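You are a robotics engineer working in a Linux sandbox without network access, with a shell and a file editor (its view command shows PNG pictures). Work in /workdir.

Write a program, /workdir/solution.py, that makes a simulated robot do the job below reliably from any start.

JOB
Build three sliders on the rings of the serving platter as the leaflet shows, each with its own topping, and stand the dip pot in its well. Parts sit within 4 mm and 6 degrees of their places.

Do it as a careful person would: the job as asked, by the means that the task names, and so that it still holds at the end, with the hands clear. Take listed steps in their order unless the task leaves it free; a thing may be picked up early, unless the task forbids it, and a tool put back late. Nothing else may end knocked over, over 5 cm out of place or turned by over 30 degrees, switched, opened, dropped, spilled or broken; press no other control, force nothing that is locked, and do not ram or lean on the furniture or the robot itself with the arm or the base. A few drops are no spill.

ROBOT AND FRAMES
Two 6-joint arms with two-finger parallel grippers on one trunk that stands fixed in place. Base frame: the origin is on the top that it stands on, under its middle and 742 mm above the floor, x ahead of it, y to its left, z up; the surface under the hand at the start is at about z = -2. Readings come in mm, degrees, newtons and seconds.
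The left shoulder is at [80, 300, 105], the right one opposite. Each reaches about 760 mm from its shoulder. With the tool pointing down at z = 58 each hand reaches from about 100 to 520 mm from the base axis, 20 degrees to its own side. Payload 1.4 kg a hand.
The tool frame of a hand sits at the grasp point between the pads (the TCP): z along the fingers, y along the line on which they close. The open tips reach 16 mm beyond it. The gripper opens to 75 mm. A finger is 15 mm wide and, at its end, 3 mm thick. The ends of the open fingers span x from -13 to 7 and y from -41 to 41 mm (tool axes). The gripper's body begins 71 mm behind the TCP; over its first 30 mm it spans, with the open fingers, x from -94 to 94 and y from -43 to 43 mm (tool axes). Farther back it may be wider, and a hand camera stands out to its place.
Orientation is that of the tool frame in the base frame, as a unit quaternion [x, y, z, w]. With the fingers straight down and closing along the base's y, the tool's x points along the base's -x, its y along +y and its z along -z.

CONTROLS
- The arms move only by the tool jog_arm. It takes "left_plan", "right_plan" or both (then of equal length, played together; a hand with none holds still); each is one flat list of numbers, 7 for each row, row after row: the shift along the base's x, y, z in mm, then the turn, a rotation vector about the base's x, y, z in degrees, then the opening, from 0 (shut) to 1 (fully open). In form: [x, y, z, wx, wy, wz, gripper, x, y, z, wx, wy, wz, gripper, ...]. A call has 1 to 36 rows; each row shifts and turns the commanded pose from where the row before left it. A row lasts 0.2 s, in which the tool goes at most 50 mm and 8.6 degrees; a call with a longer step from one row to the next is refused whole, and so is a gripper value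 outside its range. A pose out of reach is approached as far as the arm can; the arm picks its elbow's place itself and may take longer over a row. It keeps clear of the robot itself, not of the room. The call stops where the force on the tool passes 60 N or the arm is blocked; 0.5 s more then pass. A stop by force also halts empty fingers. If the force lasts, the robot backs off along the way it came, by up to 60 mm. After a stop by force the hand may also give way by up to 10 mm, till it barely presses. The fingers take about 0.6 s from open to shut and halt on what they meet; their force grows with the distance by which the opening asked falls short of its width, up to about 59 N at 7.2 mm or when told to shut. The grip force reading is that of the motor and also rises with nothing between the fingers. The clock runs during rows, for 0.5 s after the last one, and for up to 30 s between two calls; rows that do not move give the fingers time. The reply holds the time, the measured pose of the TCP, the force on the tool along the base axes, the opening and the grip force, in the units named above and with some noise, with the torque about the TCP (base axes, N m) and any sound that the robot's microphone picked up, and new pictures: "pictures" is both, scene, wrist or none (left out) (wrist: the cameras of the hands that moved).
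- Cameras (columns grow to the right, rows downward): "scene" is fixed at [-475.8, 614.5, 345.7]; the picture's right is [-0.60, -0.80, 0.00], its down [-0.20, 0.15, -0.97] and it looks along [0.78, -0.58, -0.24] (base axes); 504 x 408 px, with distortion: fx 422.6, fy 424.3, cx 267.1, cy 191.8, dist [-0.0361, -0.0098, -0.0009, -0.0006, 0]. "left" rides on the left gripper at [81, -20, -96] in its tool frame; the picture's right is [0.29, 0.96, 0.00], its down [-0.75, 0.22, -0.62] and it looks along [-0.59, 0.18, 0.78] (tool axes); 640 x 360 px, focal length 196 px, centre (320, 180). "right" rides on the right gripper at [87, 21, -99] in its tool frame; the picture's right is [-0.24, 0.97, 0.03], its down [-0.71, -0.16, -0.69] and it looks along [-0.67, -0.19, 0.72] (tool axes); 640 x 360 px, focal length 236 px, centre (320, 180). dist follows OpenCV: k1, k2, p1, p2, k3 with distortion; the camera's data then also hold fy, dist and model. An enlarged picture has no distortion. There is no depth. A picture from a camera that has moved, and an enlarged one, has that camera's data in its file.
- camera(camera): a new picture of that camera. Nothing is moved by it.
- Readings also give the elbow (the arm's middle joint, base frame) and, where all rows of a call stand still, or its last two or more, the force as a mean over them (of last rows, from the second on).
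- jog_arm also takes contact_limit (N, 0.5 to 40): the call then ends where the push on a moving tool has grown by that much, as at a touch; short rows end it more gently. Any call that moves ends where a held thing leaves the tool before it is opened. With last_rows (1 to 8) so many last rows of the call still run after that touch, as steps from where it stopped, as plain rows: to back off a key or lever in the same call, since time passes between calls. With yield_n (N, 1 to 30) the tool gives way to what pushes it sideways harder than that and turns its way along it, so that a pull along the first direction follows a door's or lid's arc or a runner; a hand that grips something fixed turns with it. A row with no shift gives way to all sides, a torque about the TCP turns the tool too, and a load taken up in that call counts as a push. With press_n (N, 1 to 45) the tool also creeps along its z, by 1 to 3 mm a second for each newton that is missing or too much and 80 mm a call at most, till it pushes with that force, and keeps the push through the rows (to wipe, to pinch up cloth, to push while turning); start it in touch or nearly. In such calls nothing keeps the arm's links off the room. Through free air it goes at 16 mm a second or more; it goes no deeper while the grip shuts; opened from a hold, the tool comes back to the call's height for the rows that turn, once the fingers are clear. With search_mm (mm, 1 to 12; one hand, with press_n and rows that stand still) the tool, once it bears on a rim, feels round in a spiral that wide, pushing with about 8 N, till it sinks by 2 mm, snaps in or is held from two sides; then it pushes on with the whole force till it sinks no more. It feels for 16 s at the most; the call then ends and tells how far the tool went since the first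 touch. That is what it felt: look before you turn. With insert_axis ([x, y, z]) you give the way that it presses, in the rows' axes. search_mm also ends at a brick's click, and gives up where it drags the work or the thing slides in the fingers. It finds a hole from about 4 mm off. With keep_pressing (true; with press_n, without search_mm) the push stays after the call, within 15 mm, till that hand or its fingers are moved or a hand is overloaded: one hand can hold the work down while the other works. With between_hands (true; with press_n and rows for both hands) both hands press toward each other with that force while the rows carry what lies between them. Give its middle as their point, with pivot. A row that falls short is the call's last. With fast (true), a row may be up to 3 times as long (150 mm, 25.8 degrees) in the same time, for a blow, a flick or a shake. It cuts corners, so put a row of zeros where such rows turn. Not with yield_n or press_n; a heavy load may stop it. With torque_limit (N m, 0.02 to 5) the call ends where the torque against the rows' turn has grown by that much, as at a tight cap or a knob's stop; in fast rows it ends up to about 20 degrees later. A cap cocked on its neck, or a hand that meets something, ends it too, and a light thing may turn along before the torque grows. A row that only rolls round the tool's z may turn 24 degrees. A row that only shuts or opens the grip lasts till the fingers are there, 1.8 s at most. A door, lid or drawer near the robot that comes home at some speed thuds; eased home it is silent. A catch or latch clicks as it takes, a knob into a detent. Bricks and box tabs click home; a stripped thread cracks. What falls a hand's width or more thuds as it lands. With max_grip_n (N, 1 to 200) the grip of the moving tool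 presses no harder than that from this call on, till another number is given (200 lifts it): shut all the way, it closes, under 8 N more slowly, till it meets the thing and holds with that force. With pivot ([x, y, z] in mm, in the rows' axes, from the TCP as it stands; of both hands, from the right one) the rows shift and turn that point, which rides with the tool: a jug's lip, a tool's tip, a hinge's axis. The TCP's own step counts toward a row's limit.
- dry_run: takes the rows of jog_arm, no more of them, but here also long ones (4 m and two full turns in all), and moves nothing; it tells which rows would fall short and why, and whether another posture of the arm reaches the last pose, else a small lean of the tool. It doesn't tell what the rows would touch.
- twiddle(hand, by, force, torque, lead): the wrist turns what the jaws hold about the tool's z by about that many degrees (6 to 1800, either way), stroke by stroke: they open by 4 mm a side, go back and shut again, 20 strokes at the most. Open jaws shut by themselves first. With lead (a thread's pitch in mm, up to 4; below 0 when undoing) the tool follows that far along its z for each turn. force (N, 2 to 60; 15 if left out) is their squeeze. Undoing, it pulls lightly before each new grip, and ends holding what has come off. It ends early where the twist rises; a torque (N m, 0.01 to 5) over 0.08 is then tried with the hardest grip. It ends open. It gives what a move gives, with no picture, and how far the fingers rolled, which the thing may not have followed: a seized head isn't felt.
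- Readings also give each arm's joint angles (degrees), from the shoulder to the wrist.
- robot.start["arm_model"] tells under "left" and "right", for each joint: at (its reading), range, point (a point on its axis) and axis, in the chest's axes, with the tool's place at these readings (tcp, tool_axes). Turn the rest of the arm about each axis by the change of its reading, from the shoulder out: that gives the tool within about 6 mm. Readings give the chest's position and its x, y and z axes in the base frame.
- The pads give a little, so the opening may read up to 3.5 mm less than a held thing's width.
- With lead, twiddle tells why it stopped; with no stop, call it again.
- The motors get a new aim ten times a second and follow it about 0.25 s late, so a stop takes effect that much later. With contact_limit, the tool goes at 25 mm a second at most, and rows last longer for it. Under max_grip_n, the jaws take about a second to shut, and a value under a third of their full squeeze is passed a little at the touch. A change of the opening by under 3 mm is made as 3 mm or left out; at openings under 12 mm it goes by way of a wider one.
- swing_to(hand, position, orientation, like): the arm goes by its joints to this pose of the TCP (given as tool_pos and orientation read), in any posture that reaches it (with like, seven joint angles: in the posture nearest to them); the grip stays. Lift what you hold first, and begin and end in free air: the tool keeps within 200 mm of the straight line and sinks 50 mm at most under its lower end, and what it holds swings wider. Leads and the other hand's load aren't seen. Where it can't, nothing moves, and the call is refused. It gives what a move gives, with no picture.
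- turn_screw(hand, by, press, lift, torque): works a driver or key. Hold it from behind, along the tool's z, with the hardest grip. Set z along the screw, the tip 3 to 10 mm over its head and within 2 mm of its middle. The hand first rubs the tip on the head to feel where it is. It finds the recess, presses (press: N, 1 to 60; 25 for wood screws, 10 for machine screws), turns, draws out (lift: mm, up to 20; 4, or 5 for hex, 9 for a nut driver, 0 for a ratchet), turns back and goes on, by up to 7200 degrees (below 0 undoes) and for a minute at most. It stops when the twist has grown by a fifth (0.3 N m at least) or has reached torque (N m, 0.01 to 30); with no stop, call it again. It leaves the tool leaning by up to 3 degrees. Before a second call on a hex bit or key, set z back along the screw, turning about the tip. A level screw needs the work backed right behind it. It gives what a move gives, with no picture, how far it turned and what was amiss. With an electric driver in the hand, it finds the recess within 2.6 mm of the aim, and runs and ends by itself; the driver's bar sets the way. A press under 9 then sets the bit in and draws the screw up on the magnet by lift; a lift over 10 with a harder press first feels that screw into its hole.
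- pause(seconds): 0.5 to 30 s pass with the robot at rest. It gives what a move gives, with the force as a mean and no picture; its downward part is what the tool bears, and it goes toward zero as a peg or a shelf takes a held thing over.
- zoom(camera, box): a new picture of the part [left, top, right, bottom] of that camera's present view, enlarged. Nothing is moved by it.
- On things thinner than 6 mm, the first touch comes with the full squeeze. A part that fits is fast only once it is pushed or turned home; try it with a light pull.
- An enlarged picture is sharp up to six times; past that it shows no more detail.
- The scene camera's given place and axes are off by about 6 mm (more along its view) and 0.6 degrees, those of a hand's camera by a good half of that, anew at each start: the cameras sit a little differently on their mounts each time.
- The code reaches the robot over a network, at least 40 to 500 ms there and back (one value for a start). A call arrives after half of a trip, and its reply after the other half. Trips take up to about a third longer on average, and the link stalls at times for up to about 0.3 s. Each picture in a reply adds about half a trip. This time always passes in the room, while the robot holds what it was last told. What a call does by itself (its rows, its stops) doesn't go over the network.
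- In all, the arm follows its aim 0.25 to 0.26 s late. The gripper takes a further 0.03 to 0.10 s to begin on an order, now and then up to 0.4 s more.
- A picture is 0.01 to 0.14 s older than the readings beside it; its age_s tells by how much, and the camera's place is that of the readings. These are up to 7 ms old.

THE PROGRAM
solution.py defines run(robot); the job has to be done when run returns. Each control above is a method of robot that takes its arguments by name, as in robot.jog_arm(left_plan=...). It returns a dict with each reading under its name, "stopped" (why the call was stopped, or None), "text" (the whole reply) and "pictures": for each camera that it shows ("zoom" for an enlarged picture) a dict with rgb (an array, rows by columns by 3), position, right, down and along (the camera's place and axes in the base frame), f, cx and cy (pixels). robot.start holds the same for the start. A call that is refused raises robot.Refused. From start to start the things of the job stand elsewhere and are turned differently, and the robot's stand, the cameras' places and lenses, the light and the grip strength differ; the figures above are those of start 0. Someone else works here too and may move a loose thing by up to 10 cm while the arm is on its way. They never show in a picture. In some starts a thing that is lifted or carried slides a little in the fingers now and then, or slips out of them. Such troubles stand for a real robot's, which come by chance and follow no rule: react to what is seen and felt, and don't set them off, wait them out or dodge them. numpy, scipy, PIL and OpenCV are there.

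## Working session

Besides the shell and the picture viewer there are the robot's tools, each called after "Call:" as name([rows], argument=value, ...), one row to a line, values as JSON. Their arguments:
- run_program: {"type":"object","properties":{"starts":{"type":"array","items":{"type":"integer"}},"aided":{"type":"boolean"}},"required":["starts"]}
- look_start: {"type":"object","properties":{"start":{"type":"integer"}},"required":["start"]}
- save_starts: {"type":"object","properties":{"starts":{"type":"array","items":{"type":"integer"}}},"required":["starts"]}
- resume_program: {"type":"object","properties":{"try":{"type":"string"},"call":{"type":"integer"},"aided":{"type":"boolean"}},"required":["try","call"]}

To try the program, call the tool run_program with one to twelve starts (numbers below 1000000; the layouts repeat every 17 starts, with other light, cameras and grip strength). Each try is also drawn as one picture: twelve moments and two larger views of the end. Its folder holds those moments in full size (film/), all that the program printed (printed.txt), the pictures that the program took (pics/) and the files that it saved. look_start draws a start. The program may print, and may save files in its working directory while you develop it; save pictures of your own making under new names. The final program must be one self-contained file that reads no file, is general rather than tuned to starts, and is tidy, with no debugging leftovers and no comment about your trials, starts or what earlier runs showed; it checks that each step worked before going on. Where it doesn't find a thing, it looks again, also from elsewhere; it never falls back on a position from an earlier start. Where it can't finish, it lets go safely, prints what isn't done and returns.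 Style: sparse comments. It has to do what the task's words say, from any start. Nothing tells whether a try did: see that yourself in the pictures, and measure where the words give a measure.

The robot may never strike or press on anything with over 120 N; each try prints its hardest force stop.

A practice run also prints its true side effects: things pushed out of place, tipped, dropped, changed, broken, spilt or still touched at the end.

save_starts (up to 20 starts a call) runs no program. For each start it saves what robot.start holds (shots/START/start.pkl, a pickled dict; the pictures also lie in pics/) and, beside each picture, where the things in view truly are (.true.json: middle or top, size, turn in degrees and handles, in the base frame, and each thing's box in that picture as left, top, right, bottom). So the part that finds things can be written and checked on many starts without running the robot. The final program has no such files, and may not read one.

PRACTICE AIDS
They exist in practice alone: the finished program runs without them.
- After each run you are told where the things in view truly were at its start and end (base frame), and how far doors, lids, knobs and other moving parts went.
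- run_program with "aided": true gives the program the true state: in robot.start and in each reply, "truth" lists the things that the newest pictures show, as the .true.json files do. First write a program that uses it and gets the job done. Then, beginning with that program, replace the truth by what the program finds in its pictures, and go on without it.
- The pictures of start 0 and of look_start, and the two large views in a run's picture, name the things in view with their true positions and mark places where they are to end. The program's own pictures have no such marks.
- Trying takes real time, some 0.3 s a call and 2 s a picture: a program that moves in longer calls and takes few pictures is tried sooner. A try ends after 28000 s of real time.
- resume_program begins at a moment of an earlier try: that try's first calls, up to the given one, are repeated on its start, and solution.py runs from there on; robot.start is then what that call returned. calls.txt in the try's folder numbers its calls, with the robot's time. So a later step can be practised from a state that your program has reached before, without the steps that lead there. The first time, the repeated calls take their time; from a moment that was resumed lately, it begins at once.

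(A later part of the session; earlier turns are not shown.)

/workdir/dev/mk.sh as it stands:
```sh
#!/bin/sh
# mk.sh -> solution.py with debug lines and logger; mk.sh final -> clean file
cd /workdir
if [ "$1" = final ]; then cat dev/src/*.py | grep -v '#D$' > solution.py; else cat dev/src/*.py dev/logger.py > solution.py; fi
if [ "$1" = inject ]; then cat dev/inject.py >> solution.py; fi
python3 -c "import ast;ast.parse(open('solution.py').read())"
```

Call:
run_program(starts=[601,602,603,604,605,606,607,608], aided=true)

```text
start 601: the program ran to its end; ended at 615 s after 499 calls; force stops 0; side effects: none; picture: runs/061_start601/film.png
truly, at the start (base frame, mm): serving platter middle [242.0, 42.0, 5.0], turned -8.0 degrees; bottom bun middle [249.0, 431.0, 8.0], turned 130.0 degrees; fried patty middle [361.0, 443.0, 7.0], turned -88.0 degrees; tomato slice middle [284.0, 350.0, 5.0], turned -59.0 degrees; sesame top bun middle [448.0, 296.0, 14.0], turned 179.0 degrees; bottom bun middle [307.0, -324.0, 8.0], turned 99.0 degrees; fried patty middle [365.0, 361.0, 7.0], turned -38.0 degrees; onion slice middle [307.0, -398.0, 5.0], turned -47.0 degrees; sesame top bun middle [410.0, -330.0, 14.0], turned -55.0 degrees; bottom bun middle [255.0, 278.0, 8.0], turned -147.0 degrees; fried patty middle [368.0, 278.0, 7.0], turned 12.0 degrees; pineapple slice middle [328.0, -235.0, 6.0], turned 3.0 degrees; sesame top bun middle [402.0, -419.0, 14.0], turned 159.0 degrees; dip pot middle [422.0, -256.0, 18.0], turned 32.0 degrees; cream tray middle [405.0, -328.0, 2.0], turned -97.0 degrees; white tray middle [350.0, 360.0, 2.0], turned -88.0 degrees
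truly, at the end (base frame, mm): serving platter middle [242.0, 42.0, 5.0], turned -8.0 degrees; bottom bun middle [334.0, -3.0, 22.0], turned 50.0 degrees; fried patty middle [332.0, -3.0, 37.0], turned 180.0 degrees; tomato slice middle [140.0, 24.0, 49.0], turned -124.0 degrees; sesame top bun middle [237.0, 11.0, 68.0], turned 122.0 degrees; bottom bun middle [142.0, 26.0, 22.0], turned 169.0 degrees; fried patty middle [141.0, 25.0, 37.0], turned -91.0 degrees; onion slice middle [238.0, 12.0, 49.0], turned 34.0 degrees; sesame top bun middle [140.0, 24.0, 68.0], turned 69.0 degrees; bottom bun middle [238.0, 11.0, 22.0], turned 152.0 degrees; fried patty middle [238.0, 12.0, 37.0], turned -41.0 degrees; pineapple slice middle [332.0, -4.0, 49.0], turned 68.0 degrees; sesame top bun middle [332.0, -4.0, 69.0], turned -86.0 degrees; dip pot middle [297.0, 79.0, 26.0], turned 72.0 degrees; white tray middle [350.0, 360.0, 2.0], turned -88.0 degrees; cream tray middle [405.0, -328.0, 2.0], turned -97.0 degrees
The platter is complete.

start 602: the program ran to its end; ended at 652 s after 573 calls; force stops 0; side effects: none; picture: runs/061_start602/film.png
truly, at the start (base frame, mm): serving platter middle [236.0, 23.0, 5.0], turned -22.0 degrees; bottom bun middle [262.0, -320.0, 8.0], turned 168.0 degrees; fried patty middle [395.0, 375.0, 7.0], turned -94.0 degrees; tomato slice middle [273.0, 376.0, 5.0], turned 6.0 degrees; sesame top bun middle [331.0, -253.0, 14.0], turned -84.0 degrees; bottom bun middle [263.0, 294.0, 8.0], turned 102.0 degrees; fried patty middle [389.0, 292.0, 7.0], turned -44.0 degrees; onion slice middle [238.0, -413.0, 5.0], turned -44.0 degrees; sesame top bun middle [473.0, 220.0, 14.0], turned -120.0 degrees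; bottom bun middle [291.0, 223.0, 8.0], turned 5.0 degrees; fried patty middle [384.0, 209.0, 7.0], turned 6.0 degrees; pineapple slice middle [249.0, -247.0, 6.0], turned 6.0 degrees; sesame top bun middle [337.0, -325.0, 14.0], turned -87.0 degrees; dip pot middle [351.0, -419.0, 18.0], turned -143.0 degrees; white tray middle [375.0, 293.0, 2.0], turned -94.0 degrees; cream tray middle [332.0, -336.0, 2.0], turned -94.0 degrees
truly, at the end (base frame, mm): serving platter middle [236.0, 23.0, 5.0], turned -22.0 degrees; bottom bun middle [137.0, 30.0, 21.0], turned -109.0 degrees; tomato slice middle [138.0, 30.0, 47.0], turned -67.0 degrees; sesame top bun middle [137.0, 30.0, 65.0], turned -44.0 degrees; fried patty middle [312.0, -42.0, 36.0], turned -96.0 degrees; sesame top bun middle [311.0, -40.0, 67.0], turned -172.0 degrees; bottom bun middle [311.0, -39.0, 21.0], turned -35.0 degrees; fried patty middle [138.0, 30.0, 36.0], turned -53.0 degrees; pineapple slice middle [313.0, -41.0, 48.0], turned -83.0 degrees; sesame top bun middle [225.0, -5.0, 66.0], turned -21.0 degrees; dip pot middle [297.0, 45.0, 25.0], turned -65.0 degrees; cream tray middle [332.0, -336.0, 2.0], turned -94.0 degrees; white tray middle [375.0, 293.0, 2.0], turned -94.0 degrees; napkin middle [381.0, 548.0, 22.0], its own corners [[420.0, 592.0, -3.0], [258.0, 571.0, 5.0], [409.0, 477.0, 32.0], [500.0, 497.0, -1.0]], 21% lying open
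The platter is complete.

start 603: the program ran to its end; ended at 661 s after 577 calls; force stops 0; side effects: none; picture: runs/061_start603/film.png
truly, at the start (base frame, mm): serving platter middle [332.0, 128.0, 7.0], turned 16.0 degrees; bottom bun middle [326.0, 503.0, 9.0], turned 175.0 degrees; fried patty middle [419.0, 497.0, 8.0], turned -95.0 degrees; tomato slice middle [288.0, 345.0, 6.0], turned -7.0 degrees; sesame top bun middle [362.0, -221.0, 15.0], turned 97.0 degrees; bottom bun middle [324.0, 415.0, 9.0], turned 157.0 degrees; fried patty middle [411.0, 413.0, 8.0], turned -45.0 degrees; onion slice middle [238.0, -287.0, 6.0], turned -45.0 degrees; sesame top bun middle [494.0, 366.0, 15.0], turned 114.0 degrees; bottom bun middle [256.0, -209.0, 9.0], turned 59.0 degrees; fried patty middle [403.0, 330.0, 8.0], turned 5.0 degrees; pineapple slice middle [254.0, -121.0, 7.0], turned 5.0 degrees; sesame top bun middle [351.0, -307.0, 15.0], turned 75.0 degrees; dip pot middle [359.0, -150.0, 20.0], turned -59.0 degrees; white tray middle [396.0, 415.0, 3.0], turned -96.0 degrees; cream tray middle [335.0, -212.0, 3.0], turned -95.0 degrees
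truly, at the end (base frame, mm): serving platter middle [332.0, 129.0, 7.0], turned 16.0 degrees; bottom bun middle [342.0, 97.0, 24.0], turned 97.0 degrees; fried patty middle [437.0, 123.0, 39.0], turned 168.0 degrees; sesame top bun middle [246.0, 71.0, 70.0], turned 97.0 degrees; bottom bun middle [436.0, 124.0, 24.0], turned 117.0 degrees; fried patty middle [342.0, 97.0, 39.0], turned -86.0 degrees; sesame top bun middle [341.0, 98.0, 70.0], turned 78.0 degrees; bottom bun middle [245.0, 71.0, 24.0], turned 106.0 degrees; fried patty middle [246.0, 72.0, 39.0], turned -44.0 degrees; pineapple slice middle [437.0, 125.0, 52.0], turned 46.0 degrees; sesame top bun middle [438.0, 125.0, 71.0], turned 137.0 degrees; dip pot middle [369.0, 186.0, 28.0], turned -22.0 degrees; white tray middle [396.0, 415.0, 3.0], turned -96.0 degrees; cream tray middle [335.0, -212.0, 3.0], turned -95.0 degrees; napkin middle [413.0, 675.0, 23.0], its own corners [[455.0, 717.0, -2.0], [292.0, 704.0, 6.0], [438.0, 603.0, 33.0], [530.0, 619.0, 0.0]], 21% lying open
The platter is complete.

start 604: the program ran to its end; ended at 505 s after 438 calls; force stops 0; side effects: none; picture: runs/061_start604/film.png
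truly, at the start (base frame, mm): serving platter middle [312.0, -80.0, 1.0], turned -157.0 degrees; bottom bun middle [297.0, -393.0, 4.0], turned 36.0 degrees; fried patty middle [358.0, 329.0, 3.0], turned -87.0 degrees; tomato slice middle [241.0, 327.0, 1.0], turned 137.0 degrees; sesame top bun middle [384.0, -320.0, 10.0], turned -126.0 degrees; bottom bun middle [252.0, 244.0, 4.0], turned -12.0 degrees; fried patty middle [363.0, 247.0, 3.0], turned -37.0 degrees; onion slice middle [295.0, -475.0, 1.0], turned -41.0 degrees; sesame top bun middle [458.0, 211.0, 10.0], turned 150.0 degrees; bottom bun middle [271.0, 170.0, 4.0], turned -32.0 degrees; fried patty middle [368.0, 165.0, 3.0], turned 13.0 degrees; pineapple slice middle [298.0, -311.0, 1.0], turned 9.0 degrees; sesame top bun middle [399.0, -462.0, 10.0], turned 16.0 degrees; dip pot middle [410.0, -392.0, 14.0], turned 3.0 degrees; white tray middle [348.0, 246.0, -2.0], turned -87.0 degrees; cream tray middle [385.0, -395.0, -2.0], turned -91.0 degrees
truly, at the end (base frame, mm): serving platter middle [312.0, -80.0, 1.0], turned -157.0 degrees; bottom bun middle [389.0, -12.0, 18.0], turned 109.0 degrees; fried patty middle [300.0, -51.0, 33.0], turned -138.0 degrees; tomato slice middle [390.0, -12.0, 45.0], turned 44.0 degrees; sesame top bun middle [209.0, -87.0, 65.0], turned -21.0 degrees; bottom bun middle [300.0, -51.0, 18.0], turned -63.0 degrees; fried patty middle [209.0, -88.0, 33.0], turned -96.0 degrees; sesame top bun middle [298.0, -50.0, 64.0], turned 96.0 degrees; bottom bun middle [208.0, -88.0, 18.0], turned -69.0 degrees; fried patty middle [390.0, -12.0, 33.0], turned 4.0 degrees; pineapple slice middle [209.0, -88.0, 45.0], turned -60.0 degrees; sesame top bun middle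 [390.0, -11.0, 64.0], turned 64.0 degrees; dip pot middle [284.0, -141.0, 22.0], turned 95.0 degrees; napkin middle [331.0, 508.0, 17.0], its own corners [[365.0, 556.0, -7.0], [207.0, 517.0, 0.0], [367.0, 440.0, 28.0], [455.0, 471.0, -6.0]], 21% lying open; cream tray middle [385.0, -395.0, -2.0], turned -91.0 degrees; white tray middle [348.0, 246.0, -2.0], turned -87.0 degrees
The platter is complete.

start 605: the program ran to its end; ended at 847 s after 703 calls; force stops 0; side effects: none; picture: runs/061_start605/film.png
truly, at the start (base frame, mm): serving platter middle [286.0, -49.0, 2.0], turned -19.0 degrees; bottom bun middle [281.0, 330.0, 5.0], turned -122.0 degrees; fried patty middle [366.0, 334.0, 4.0], turned -92.0 degrees; tomato slice middle [237.0, -369.0, 2.0], turned 149.0 degrees; sesame top bun middle [432.0, 209.0, 11.0], turned 111.0 degrees; bottom bun middle [270.0, 258.0, 5.0], turned 98.0 degrees; fried patty middle [362.0, 252.0, 4.0], turned -42.0 degrees; onion slice middle [229.0, -455.0, 2.0], turned -42.0 degrees; sesame top bun middle [353.0, -370.0, 11.0], turned -89.0 degrees; bottom bun middle [261.0, 179.0, 5.0], turned -81.0 degrees; fried patty middle [359.0, 170.0, 4.0], turned 8.0 degrees; pineapple slice middle [236.0, -291.0, 2.0], turned 8.0 degrees; sesame top bun middle [333.0, -475.0, 11.0], turned 55.0 degrees; dip pot middle [339.0, -296.0, 16.0], turned -48.0 degrees; white tray middle [348.0, 252.0, -2.0], turned -92.0 degrees; cream tray middle [320.0, -377.0, -2.0], turned -92.0 degrees
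truly, at the end (base frame, mm): serving platter middle [286.0, -49.0, 2.0], turned -19.0 degrees; bottom bun middle [276.0, -82.0, 20.0], turned 136.0 degrees; fried patty middle [176.0, -48.0, 36.0], turned 158.0 degrees; sesame top bun middle [275.0, -80.0, 69.0], turned 53.0 degrees; bottom bun middle [176.0, -46.0, 20.0], turned 33.0 degrees; fried patty middle [373.0, -116.0, 36.0], turned -86.0 degrees; sesame top bun middle [176.0, -47.0, 69.0], turned -86.0 degrees; bottom bun middle [373.0, -116.0, 20.0], turned -118.0 degrees; fried patty middle [275.0, -83.0, 36.0], turned -82.0 degrees; pineapple slice middle [374.0, -116.0, 49.0], turned 66.0 degrees; sesame top bun middle [374.0, -116.0, 70.0], turned 167.0 degrees; dip pot middle [352.0, -21.0, 24.0], turned -45.0 degrees; cream tray middle [320.0, -377.0, -2.0], turned -92.0 degrees; napkin middle [351.0, 513.0, 18.0], its own corners [[390.0, 557.0, -7.0], [228.0, 536.0, 1.0], [379.0, 442.0, 28.0], [471.0, 463.0, -5.0]], 21% lying open; white tray middle [348.0, 252.0, -2.0], turned -92.0 degrees
The platter is complete.

start 606: the program ran to its end; ended at 653 s after 520 calls; force stops 0; side effects: none; picture: runs/061_start606/film.png
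truly, at the start (base frame, mm): serving platter middle [216.0, 120.0, 7.0], turned -170.0 degrees; bottom bun middle [250.0, 505.0, 10.0], turned -71.0 degrees; fried patty middle [332.0, 509.0, 9.0], turned -89.0 degrees; tomato slice middle [250.0, -224.0, 7.0], turned 125.0 degrees; sesame top bun middle [375.0, -132.0, 15.0], turned -150.0 degrees; bottom bun middle [257.0, 419.0, 10.0], turned -149.0 degrees; fried patty middle [333.0, 428.0, 9.0], turned -39.0 degrees; onion slice middle [282.0, -296.0, 7.0], turned -34.0 degrees; sesame top bun middle [389.0, -201.0, 15.0], turned 6.0 degrees; bottom bun middle [231.0, 357.0, 10.0], turned -92.0 degrees; fried patty middle [334.0, 346.0, 9.0], turned 11.0 degrees; pineapple slice middle [265.0, -134.0, 7.0], turned 16.0 degrees; sesame top bun middle [371.0, -295.0, 15.0], turned -40.0 degrees; dip pot middle [448.0, 367.0, 19.0], turned -150.0 degrees; cream tray middle [361.0, -206.0, 4.0], turned -84.0 degrees; white tray middle [319.0, 427.0, 4.0], turned -89.0 degrees
truly, at the end (base frame, mm): serving platter middle [216.0, 120.0, 7.0], turned -170.0 degrees; bottom bun middle [211.0, 150.0, 23.0], turned -176.0 degrees; fried patty middle [301.0, 166.0, 36.0], turned -176.0 degrees; tomato slice middle [301.0, 167.0, 48.0], turned 171.0 degrees; sesame top bun middle [121.0, 133.0, 66.0], turned -167.0 degrees; bottom bun middle [122.0, 133.0, 23.0], turned 132.0 degrees; fried patty middle [212.0, 151.0, 37.0], turned -108.0 degrees; onion slice middle [212.0, 152.0, 48.0], turned 83.0 degrees; sesame top bun middle [212.0, 152.0, 66.0], turned 60.0 degrees; bottom bun middle [302.0, 166.0, 23.0], turned -163.0 degrees; fried patty middle [121.0, 134.0, 36.0], turned -47.0 degrees; pineapple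 slice middle [121.0, 134.0, 48.0], turned 68.0 degrees; sesame top bun middle [302.0, 166.0, 65.0], turned 71.0 degrees; dip pot middle [179.0, 71.0, 26.0], turned 138.0 degrees; white tray middle [319.0, 427.0, 4.0], turned -89.0 degrees; cream tray middle [361.0, -206.0, 4.0], turned -84.0 degrees
The platter is complete.

start 607: the program ran to its end; ended at 682 s after 496 calls; force stops 0; side effects: none; picture: runs/061_start607/film.png
truly, at the start (base frame, mm): serving platter middle [219.0, 63.0, -1.0], turned -179.0 degrees; bottom bun middle [182.0, 366.0, 2.0], turned 171.0 degrees; fried patty middle [295.0, 389.0, 1.0], turned -83.0 degrees; tomato slice middle [266.0, -328.0, -1.0], turned 49.0 degrees; sesame top bun middle [369.0, -219.0, 8.0], turned -72.0 degrees; bottom bun middle [218.0, 307.0, 2.0], turned 128.0 degrees; fried patty middle [306.0, 311.0, 1.0], turned -33.0 degrees; onion slice middle [262.0, -392.0, -1.0], turned -40.0 degrees; sesame top bun middle [366.0, -377.0, 8.0], turned 14.0 degrees; bottom bun middle [190.0, 217.0, 2.0], turned -114.0 degrees; fried patty middle [316.0, 232.0, 1.0], turned 17.0 degrees; pineapple slice middle [261.0, -233.0, -1.0], turned 10.0 degrees; sesame top bun middle [395.0, 280.0, 8.0], turned -72.0 degrees; dip pot middle [375.0, -311.0, 12.0], turned -174.0 degrees; cream tray middle [347.0, -312.0, -4.0], turned -90.0 degrees; white tray middle [292.0, 309.0, -4.0], turned -83.0 degrees
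truly, at the end (base frame, mm): serving platter middle [218.0, 62.0, -1.0], turned -179.0 degrees; bottom bun middle [314.0, 95.0, 16.0], turned 64.0 degrees; fried patty middle [313.0, 96.0, 31.0], turned 178.0 degrees; tomato slice middle [314.0, 96.0, 43.0], turned 154.0 degrees; sesame top bun middle [313.0, 96.0, 62.0], turned -90.0 degrees; bottom bun middle [119.0, 91.0, 16.0], turned 52.0 degrees; fried patty middle [119.0, 91.0, 31.0], turned -87.0 degrees; onion slice middle [217.0, 94.0, 43.0], turned -36.0 degrees; sesame top bun middle [119.0, 90.0, 63.0], turned 105.0 degrees; bottom bun middle [217.0, 93.0, 16.0], turned 156.0 degrees; fried patty middle [217.0, 93.0, 31.0], turned 11.0 degrees; pineapple slice middle [118.0, 91.0, 43.0], turned 64.0 degrees; sesame top bun middle [217.0, 93.0, 62.0], turned -121.0 degrees; dip pot middle [171.0, 16.0, 20.0], turned -142.0 degrees; white tray middle [294.0, 311.0, -4.0], turned -83.0 degrees; cream tray middle [347.0, -312.0, -4.0], turned -90.0 degrees
The platter is complete.

start 608: the program ran to its end; ended at 902 s after 819 calls; force stops 0; side effects: none; picture: runs/061_start608/film.png
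truly, at the start (base frame, mm): serving platter middle [274.0, 179.0, 0.0], turned 171.0 degrees; bottom bun middle [255.0, -236.0, 3.0], turned -117.0 degrees; fried patty middle [442.0, 510.0, 2.0], turned -97.0 degrees; tomato slice middle [337.0, 532.0, 0.0], turned -7.0 degrees; sesame top bun middle [361.0, -152.0, 9.0], turned -139.0 degrees; bottom bun middle [322.0, 453.0, 3.0], turned 153.0 degrees; fried patty middle [433.0, 430.0, 2.0], turned -47.0 degrees; onion slice middle [244.0, -306.0, 0.0], turned -48.0 degrees; sesame top bun middle [376.0, -232.0, 9.0], turned 114.0 degrees; bottom bun middle [332.0, 355.0, 3.0], turned 67.0 degrees; fried patty middle [423.0, 350.0, 2.0], turned 3.0 degrees; pineapple slice middle [266.0, -147.0, 0.0], turned 2.0 degrees; sesame top bun middle [503.0, 346.0, 9.0], turned 105.0 degrees; dip pot middle [355.0, -303.0, 13.0], turned 34.0 degrees; cream tray middle [341.0, -238.0, -3.0], turned -98.0 degrees; white tray middle [419.0, 432.0, -3.0], turned -97.0 degrees
truly, at the end (base frame, mm): serving platter middle [274.0, 179.0, 0.0], turned 171.0 degrees; bottom bun middle [279.0, 211.0, 17.0], turned -109.0 degrees; fried patty middle [374.0, 195.0, 31.0], turned 176.0 degrees; tomato slice middle [374.0, 195.0, 43.0], turned -95.0 degrees; sesame top bun middle [375.0, 195.0, 62.0], turned -103.0 degrees; bottom bun middle [182.0, 225.0, 17.0], turned 155.0 degrees; fried patty middle [280.0, 210.0, 32.0], turned -70.0 degrees; sesame top bun middle [279.0, 211.0, 62.0], turned 163.0 degrees; bottom bun middle [375.0, 194.0, 17.0], turned 32.0 degrees; fried patty middle [183.0, 226.0, 31.0], turned -4.0 degrees; pineapple slice middle [184.0, 226.0, 44.0], turned 77.0 degrees; sesame top bun middle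 [186.0, 225.0, 63.0], turned 171.0 degrees; dip pot middle [218.0, 141.0, 21.0], turned 113.0 degrees; cream tray middle [341.0, -238.0, -3.0], turned -98.0 degrees; white tray middle [419.0, 432.0, -3.0], turned -97.0 degrees; napkin middle [448.0, 680.0, 17.0], its own corners [[490.0, 722.0, -8.0], [327.0, 710.0, -1.0], [471.0, 608.0, 27.0], [564.0, 623.0, -7.0]], 21% lying open
The platter is complete.
```

```bash
cd /workdir && export OMP_NUM_THREADS=1 OPENBLAS_NUM_THREADS=1 && cp dev/final_v4.py solution.py && python3 dev/ev.py runs/061_* | cut -c1-220; for d in runs/061_*; do echo "== $d"; grep -E "INJECT|!! (wedged|hidden|stopped)|found|moved" $d/out.txt | cut -c1-110; done
```

```text
061_start601 | The platter is complete. | plans 22 stock 1 moved 0 found 2 shift 0 !! 4 notseen 0 t 615.1
      bot 2.1 fri 0.9 tom 1.2 ses 1.2 | bot 0.6 fri 1.5 oni 1.5 ses 0.7 | bot 0.0 fri 2.0 pin 2.2 ses 2.2 | dip 0.8
061_start602 | The platter is complete. | plans 22 stock 1 moved 0 found 4 shift 0 !! 5 notseen 0 t 651.6
      bot 0.4 fri 0.8 tom 0.8 ses 0.4 | bot 1.6 fri 1.6 oni 2.6 ses 0.7 | bot 1.9 fri 1.3 pin 1.3/180° ses 1.0 | dip 1.3
061_start603 | The platter is complete. | plans 20 stock 1 moved 0 found 2 shift 0 !! 0 notseen 0 t 660.7
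      bot 0.8 fri 1.4 tom 0.4/180° ses 0.4 | bot 1.4 fri 1.4 oni 1.1 ses 0.1 | bot 1.2 fri 2.4 pin 1.0 ses 2.0 | dip 2.0
061_start604 | The platter is complete. | plans 16 stock 1 moved 1 found 1 shift 0 !! 0 notseen 0 t 505.0
      bot 0.7 fri 0.7 tom 0.7 ses 1.6 | bot 0.6 fri 0.6 oni 2.1 ses 1.7 | bot 1.8 fri 1.0 pin 1.0/180° ses 1.9 | dip 0.9
061_start605 | The platter is complete. | plans 29 stock 1 moved 0 found 3 shift 0 !! 6 notseen 0 t 846.7
      bot 1.2 fri 0.8 tom 3.1 ses 0.2 | bot 1.3 fri 1.7 oni 1.3 ses 1.3 | bot 1.0 fri 1.0 pin 0.7 ses 0.7 | dip 1.0
061_start606 | The platter is complete. | plans 21 stock 1 moved 0 found 3 shift 0 !! 2 notseen 0 t 652.9
      bot 1.3 fri 0.7 tom 1.7 ses 1.3 | bot 0.6 fri 2.0 oni 2.8 ses 2.8 | bot 1.4 fri 0.5 pin 0.5 ses 0.6 | dip 0.8
061_start607 | The platter is complete. | plans 19 stock 1 moved 1 found 1 shift 2 !! 0 notseen 2 t 681.6
      bot 0.9 fri 1.9 tom 0.9 ses 1.9 | bot 0.9 fri 0.9 oni 0.5/180° ses 0.9 | bot 1.6 fri 1.6 pin 2.4 ses 2.4 | dip 1.0
061_start608 | The platter is complete. | plans 33 stock 1 moved 1 found 3 shift 0 !! 6 notseen 0 t 902.0
      bot 1.1 fri 0.8 tom 0.8 ses 0.2 | bot 0.7 fri 1.1 oni 2.0 ses 0.7 | bot 1.2 fri 0.5 pin 1.0 ses 2.9 | dip 1.9
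== runs/061_start601
PLAN INJECT drop pineapple [-44.3 -68.7  50. ] 64.02026777006085
   found pineapple [196.6 -21.2  19.8] [0.1 0.  1. ]
PLAN INJECT drop top bun [-48.1 -74.8  50. ] 64.34232891317518
   found top bun [190.8 -26.8  16.5] [0.1 0.  1. ]
== runs/061_start602
PLAN INJECT drop pineapple [ 37. -84.  50.] 52.836112942724405
   found pineapple [225.3 -91.4   2.6] [-0.1  0.1  1. ]
   !! stopped in row 1 (left hand): the held thing left the tool; the commanded pose is now the measured one [
   found pineapple [229.7 -91.3   1.7] [0.  0.1 1. ]
   !! stopped in row 3 (left hand): the held thing left the tool; the commanded pose is now the measured one [
   found pineapple [230.9 -94.1   1.7] [0.  0.1 1. ]
PLAN INJECT drop top bun [ 48.2 -62.4  50. ] 51.978168967181404
   found top bun [246.7 -59.4  19.8] [ 0. -0.  1.]
== runs/061_start603
PLAN INJECT drop tomato [-59.2 -83.1  50. ] -49.82630401889335
   found tomato [303.2 -14.6   1.6] [-0.  0.  1.]
PLAN INJECT drop top bun [-45.  -69.9  50. ] -24.004495530500613
   found overturned top bun [325.4   3.3   2.3] [-0.1 -0.2  1. ]
== runs/061_start604
PLAN INJECT drop pineapple [ 39.5 -73.5  50. ] 55.91354522422827
   found pineapple [235.9  31.8  -2. ] [-0. -0.  1.]
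   moved top bun [ 380.2 -321.9   -1.6] [ 371.1 -402.6   -3.5]
== runs/061_start605
PLAN INJECT drop onion [-36.3 -72.8  50. ] 49.62750699372546
   found onion [ 218.8 -108.5   16. ] [-0.  -0.1  1. ]
   !! stopped in row 3 (right hand): the held thing left the tool; the commanded pose is now the measured one 
   found onion [240.1  16.4  19.1] [-0. -0.  1.]
PLAN INJECT drop top bun [-50.6 -72.1  50. ] 53.10431821954785
   found top bun [ 202.3 -108.3   18.5] [0.2 0.  1. ]
== runs/061_start606
PLAN INJECT drop onion [ 59.5 -77.7  50. ] 39.10407122417368
   found onion [287.6 497.4  48.3] [-0.2  0.1  1. ]
   found onion [152.6 180.2  17.9] [-0.   0.1  1. ]
PLAN INJECT drop top bun [-56.5 -78.1  50. ] None
   found top bun [ 384.7 -126.     2.2] [-0.  0.  1.]
== runs/061_start607
   moved top bun [ 366.9 -379.4   -2.4] [ 451.6 -357.6   -6.2]
PLAN INJECT drop onion [ 52.  -83.4  50. ] -23.763815628228443
   found onion [169.3 165.9   3.7] [ 0.  -0.3  0.9]
== runs/061_start608
   moved bottom bun [325.7 453.4  -3. ] [372.8 417.8  -4.3]
   !! stopped in row 10 (left hand): the held thing left the tool; the commanded pose is now the measured one 
   found bottom bun [378.5 209.   12.4] [-0. -0.  1.]
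PLAN INJECT drop onion [-42.2 -82.6  50. ] None
   found onion [ 247.  -304.3   -3.6] [-0.  0.  1.]
PLAN INJECT drop top bun [-36.7 -78.5  50. ] -10.31688979125418
   found overturned top bun [327.7 289.2  -0.6] [-0.2 -0.1  1. ]
```

```bash
cd /workdir && n=$(grep -n "found pineapple" runs/061_start602/out.txt | head -1 | cut -d: -f1); sed -n "$n,$((n+62))p" runs/061_start602/out.txt | grep -v "travel\|look" | cut -c1-150; echo; grep -E "PLAN|placed|doubt" runs/061_start608/out.txt | sed 's/array//g; s/  */ /g' | cut -c1-95 | head -80
```

```text
   found pineapple [225.3 -91.4   2.6] [-0.1  0.1  1. ]
PLAN pineapple [ 98.3 -32.3  30. ] left [225.3 -91.4   2.6] tilt 10 turn -20 cost 0.7 None
   rest [1. 0. 0.] (np.float64(0.98), array([ 0.8, -0.2, -0.6])) (np.float64(0.99), array([ 0.9, -0.9, -1. ]), array([0.7, 1. ]))
   inspect 136 pineapple True [ 0.7  0.4 -4.1] [ 0.6 -0.   0.2]
   inspect 137 pineapple True [ 0.1  0.  -0. ] [-0.1 -0.   0.1]
      settle [-0.8 -5.1  3.8]
      settle [-0.1  0.1  3.1]
   inspect 138 pineapple True [-0.1 -0.   0. ] [0.2 0.1 0. ]
      settle [-1.6  2.7  8.8]
      settle [ 0.  -0.9  4.9]
      settle [ 0.4 -1.3  1.9]
   width pineapple -0.5
   held [ 1.7 -0.5 20.5] raw [-0.4  0.   1.1] along -0.2 [ 0.1 -0.1 -0. ] 52.0
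   held [ 1.5 -0.5 20.5] raw [ 1.   2.4 14.2] along 12.8 [ 0.1 -0.1 -0. ] 47.6
   slid
   !! lift first -6.948234172235379 4.864111988661598
   !! stopped in row 1 (left hand): the held thing left the tool; the commanded pose is now the measured one []
   found pineapple [229.7 -91.3   1.7] [0.  0.1 1. ]
PLAN pineapple [ 98.3 -32.3  30. ] left [229.7 -91.3   1.7] tilt 10 turn -30 cost 0.9 None
   rest [1. 0. 0.] (np.float64(1.0), array([-0.5, -1.1, -0.7])) (np.float64(1.0), array([-0.4, -1.8, -1.1]), array([0.2, 1.7]))
   inspect 143 pineapple True [-0.8 -0.4 -3.4] [ 0.3  0.1 -0.2]
   inspect 144 pineapple True [-0.1  0.1  0. ] [ 0.1 -0.   0.1]
      settle [ 0.4 -2.3  8.2]
      settle [0.4 0.9 4.3]
   inspect 145 pineapple True [ 0.2  0.1 -0. ] [-0.4 -0.2  0.1]
      settle [ 1.  -1.4  8.4]
      settle [-0.6  0.5  3.4]
      settle [-0.   0.8  2.5]
      settle [-0.2  0.7  2. ]
   width pineapple -0.1
   held [ 1.1 -0.5 20.1] raw [-1.6  0.1  1.4] along -1.1 [ 0.1  0.  -0. ] 52.4
   !! stopped in row 3 (left hand): the held thing left the tool; the commanded pose is now the measured one []
   found pineapple [230.9 -94.1   1.7] [0.  0.1 1. ]
PLAN pineapple [ 98.3 -32.3  30. ] left [230.9 -94.1   1.7] tilt 10 turn -20 cost 0.7 None
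   rest [1. 0. 0.] (np.float64(0.99), array([-0.3, -1.2, -0.7])) (np.float64(0.98), array([-0.3, -1.6, -1. ]), array([0.7, 1.3]))
   inspect 149 pineapple True [-0.5 -0.9 -3.4] [ 0.7  0.4 -0.7]
   inspect 150 pineapple True [-0.2 -0.2  0. ] [ 0.3  0.2 -0.2]
      settle [-0.5  0.   8.1]
   inspect 151 pineapple True [ 0.1  0.2 -0. ] [-0.3 -0.3  0.2]
      settle [ 0.6 -1.5  7.5]
      settle [ 0.4 -0.9  4.7]
      settle [-1.   1.5  1.9]
      settle [ 0.1 -1.   1.9]
   width pineapple -0.4
   held [ 1.1 -0.5 20. ] raw [-0.5 -0.1  1. ] along -0.3 [ 0.1 -0.1 -0. ] 52.0
   held [ 0.9 -0.5 20. ] raw [-0.2 -0.   0.3] along 0.1 [-0.   0.1  0. ] 52.0
   held [ 0.8 -0.5 20. ] raw [ 2.8 -1.1 -3.4] along 0.3 [ 0.8  2.1 -0.1] 52.0

PLAN dip pot [49. 45. -6.] right [ 357.1 -303. -1.7] tilt 10 turn -10 cost 0.6 None
 placed dip pot (([1. , 0.8, 0. ]), ([-0. , -0.1]))
PLAN bottom bun [ 98. -32. 0.] left [325.4 453.2 -2.2] tilt 0 turn 0 cost 0.5 None
PLAN bottom bun [ 98. -32. 0.] left [372.8 417.8 -4.3] tilt 0 turn -20 cost 0.7 None
 placed bottom bun (([-0.4, 0.8, -0. ]), ([0.1, 0.1]))
PLAN bottom bun [-98. -32. 0.] left [335.7 355.7 -2.6] tilt 0 turn 30 cost 0.6 None
 placed bottom bun None
PLAN bottom bun [-98. -32. 0.] left [378.5 209. 12.4] tilt 0 turn 10 cost 0.2 None
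 placed bottom bun (([-0.4, 0.8, -0. ]), ([0.1, 0. ]))
PLAN bottom bun [ 0. -32. 0.] right [ 257.6 -235. -2.9] tilt 28 turn 40 cost 4.8 None
 placed bottom bun (([ 0. , -0.8, -0. ]), ([0.1, 0.3]))
PLAN patty [ 97.8 -31.6 16. ] left [426.5 351.2 -2.8] tilt 10 turn 0 cost 1.1 None
 placed patty (([-0.3, -0.1, -0. ]), ([-0., 0.]))
PLAN patty [ 0. -32.4 16. ] left [436.3 430.9 -2.6] tilt 10 turn -20 cost 0.7 None
 placed patty (([-0.8, 0.2, -0. ]), ([0.1, 0. ]))
PLAN patty [-98.2 -31.6 16. ] left [445.5 510.8 -2.5] tilt 10 turn 40 cost 1.3 None
 placed patty (([ 1.3, 0.8, -0. ]), ([-0.2, -0.2]))
PLAN pineapple [ 97.9 -32.1 30. ] left [ 268.8 -144.6 -2.3] tilt 20 turn 0 cost 2.8 None
 !! doubt bottom bun [187.8 224.5 11.8]
 !! doubt patty [187.8 225.4 27.6]
 placed pineapple (([-0.1, -1.3, -0. ]), ([0.1, 0.1]))
PLAN bottom bun [ 98. -32. 0.] left [186.3 228.1 41.5] tilt 0 turn 30 cost 1.9 [-25. 45. 0.]
 placed bottom bun (([-120.8, 75.7, 0.1]), ([-0.1, -0. ]))
PLAN bottom bun [ 98. -32. 0.] left [187.8 225.4 27.6] tilt 0 turn 30 cost 1.9 [116. 45. 0.]
 placed bottom bun (([19.2, 76.6, 0.1]), ([-0.1, 0. ]))
PLAN bottom bun [ 98. -32. 0.] left [187.8 224.5 11.8] tilt 0 turn 30 cost 0.9 None
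 placed bottom bun (([ 1.3, -0.6, -0. ]), ([ 0.1, -0. ]))
PLAN patty [ 98.7 -32.3 16. ] left [155.5 154.1 11.7] tilt 0 turn 30 cost 1.1 None
 !! doubt bottom bun [185. 227.6 11.7]
PLAN bottom bun [ 98. -32. 0.] left [185. 227.6 11.7] tilt 0 turn 30 cost 1.0 None
 placed bottom bun (([ 1.2, -0.5, -0. ]), ([ 0.1, -0. ]))
PLAN patty [ 98.6 -32.2 16. ] left [155.5 154. 11.7] tilt 0 turn 30 cost 1.1 None
 placed patty (([ 1.4, -1.3, -0. ]), ([ 0.1, -0.1]))
PLAN pineapple [ 98.7 -32.7 30. ] left [293.9 133.4 11.7] tilt 0 turn 0 cost 0.5 None
 placed pineapple (([-0.1, -1.1, -0. ]), ([0. , 0.1]))
PLAN tomato [-97.3 -31.6 30. ] left [340.1 534.1 -2.2] tilt 0 turn 30 cost 0.4 None
 placed tomato (([1.1, 0.3, 0. ]), ([-0.1, 0.1]))
PLAN onion [ 0. -32. 30.] right [ 246.4 -304.3 -2.3] tilt 28 turn -30 cost 4.4 None
PLAN INJECT drop onion [-42.2 -82.6 50. ] None
PLAN onion [ -0.4 -31.9 30. ] right [ 247. -304.3 -3.6] tilt 28 turn -30 cost 4.4 None
 placed onion (([ 1.4, -1.2, -0. ]), ([ 0.1, -0.1]))
PLAN top bun [ 98. -32. 41.] left [506.8 347.9 -1.9] tilt 10 turn 0 cost 1.2 None
PLAN INJECT drop top bun [-36.7 -78.5 50. ] -10.31688979125418
PLAN top bun [ 98. -32.6 41. ] left [327.7 289.2 -0.6] tilt 0 turn 80 cost -0.2 [-44.8 417.7 -1
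 placed top bun (([-143.1, 447. , -53.1]), ([-0., 0.]))
PLAN top bun [ 98. -32.6 41. ] right [ 258.9 -237. -0.9] tilt 28 turn -20 cost 4.4 None
 !! doubt pineapple [186.4 227.7 41.7]
 placed top bun (([ 1.3, -5.8, -0.1]), ([-0., 0.]))
PLAN pineapple [ 98.7 -32.7 30. ] left [185.7 232.6 52.6] tilt 0 turn 30 cost 2.1 [-25. 45. 0.]
 placed pineapple (([-120.2, 75.8, -29.5]), ([-0., -0.]))
PLAN pineapple [ 98.7 -32.7 30. ] left [186.4 227.7 41.7] tilt 0 turn 30 cost 1.0 None
 placed pineapple (([-0.1, -1.1, -0. ]), ([ 0., -0.]))
PLAN top bun [ 98. -32.6 41. ] left [293.3 133.3 12.1] tilt 0 turn 0 cost 0.5 None
 placed top bun (([-2.5, -0.9, -0. ]), ([0.1, 0. ]))
PLAN top bun [ 98. -32.6 41. ] left [188.8 227.1 52.7] tilt 0 turn 30 cost 1.0 None
 placed top bun (([-2. , -0.7, -0. ]), ([ 0., -0.]))
PLAN top bun [ 0.7 -32.6 40. ] right [ 378.2 -230.2 -1.6] tilt 20 turn 10 cost 8.3 [-65. 45. 0.
 placed top bun (([-63.4, 77.6, -39.4]), ([ 0.1, -0. ]))
PLAN top bun [ 0.7 -32.6 40. ] left [332.6 125.6 12.3] tilt 0 turn 0 cost 0.0 None
 placed top bun (([ 0.9, -1.2, -0. ]), ([-0.1, 0. ]))
PLAN top bun [-97.5 -31.9 40. ] right [ 363.3 -150.3 -1.5] tilt 20 turn 30 cost 8.6 [-65. 45. 0
 placed top bun (([ 32.3, 76.6, -39.4]), ([ 0.1, -0. ]))
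PLAN top bun [-97.5 -31.9 40. ] left [334. 126.4 12.2] tilt 0 turn -20 cost 0.2 None
 placed top bun (([ 0.6, -0.1, 0. ]), ([-0.1, -0. ]))
```

```bash
cd /workdir && sh dev/mk.sh final && cp solution.py dev/final_v5.py && diff dev/final_v4.py solution.py; awk 'length>120' solution.py | wc -l; grep -n "print(\|open(\|truth\|#D\|INJECT" solution.py; wc -l solution.py
```

```text
889,890c889,893
<     def floor(self, p):
<         return self.level(on_platter() if self.outside(p) < -15 else ON_TABLE)
---
>     def floor(self, p, margin):
>         return self.level(on_platter() if self.outside(p) < margin else ON_TABLE)
> 
>     def hidden(self, view, part):
>         return view.sees(view.project(part.p + self.size * CLOUD[part.kind] @ part.R.T), view.rank[part]).mean() < 0.65
927c930
<         return found.p[2] < self.floor(found.p) - 11
---
>         return found.p[2] < self.floor(found.p, -15) - 11
937,938c940,942
<                     ray = found.p - view.p
<                     p = view.p + ray * min(1, (self.floor(found.p) - view.p[2]) / ray[2])
---
>                     # A part at the platter's edge can be lower than its top only if it leans.
>                     ray, margin = found.p - view.p, 12 if found.R[2, 2] > np.cos(12 * DEG) else -15
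>                     p = view.p + ray * min(1, (self.floor(found.p, margin) - view.p[2]) / ray[2])
1014c1018,1019
<                 options.append((cost, bearing + turn, p, R))
---
>                 sight = np.linspace(foot + HEIGHT[part.kind] * axes[:, 2], p + R @ arm.eye + 20 * UP, 16)
>                 options.append((cost + 15 * (self.clearance(sight, foot, part) < 0), bearing + turn, p, R))
1231c1236
<     def inspect(self, arm, part):
---
>     def inspect(self, arm, part, again=False):
1242a1248,1249
>             if again and scene.hidden(view, part):
>                 return True
1406c1413
<         if not self.inspect(arm, part):
---
>         if not self.inspect(arm, part, again=True):
1411c1418
<         if not self.inspect(arm, part):
---
>         if not self.inspect(arm, part, again=True):
0
1653:        print('The platter is complete.')
1655:        print(f'Stopped: {reason}. Not in place:', ', '.join(KIT[step] for step in job.undone()))
1659:        print(f'The hands are not clear: {reason}.')
1659 solution.py
```

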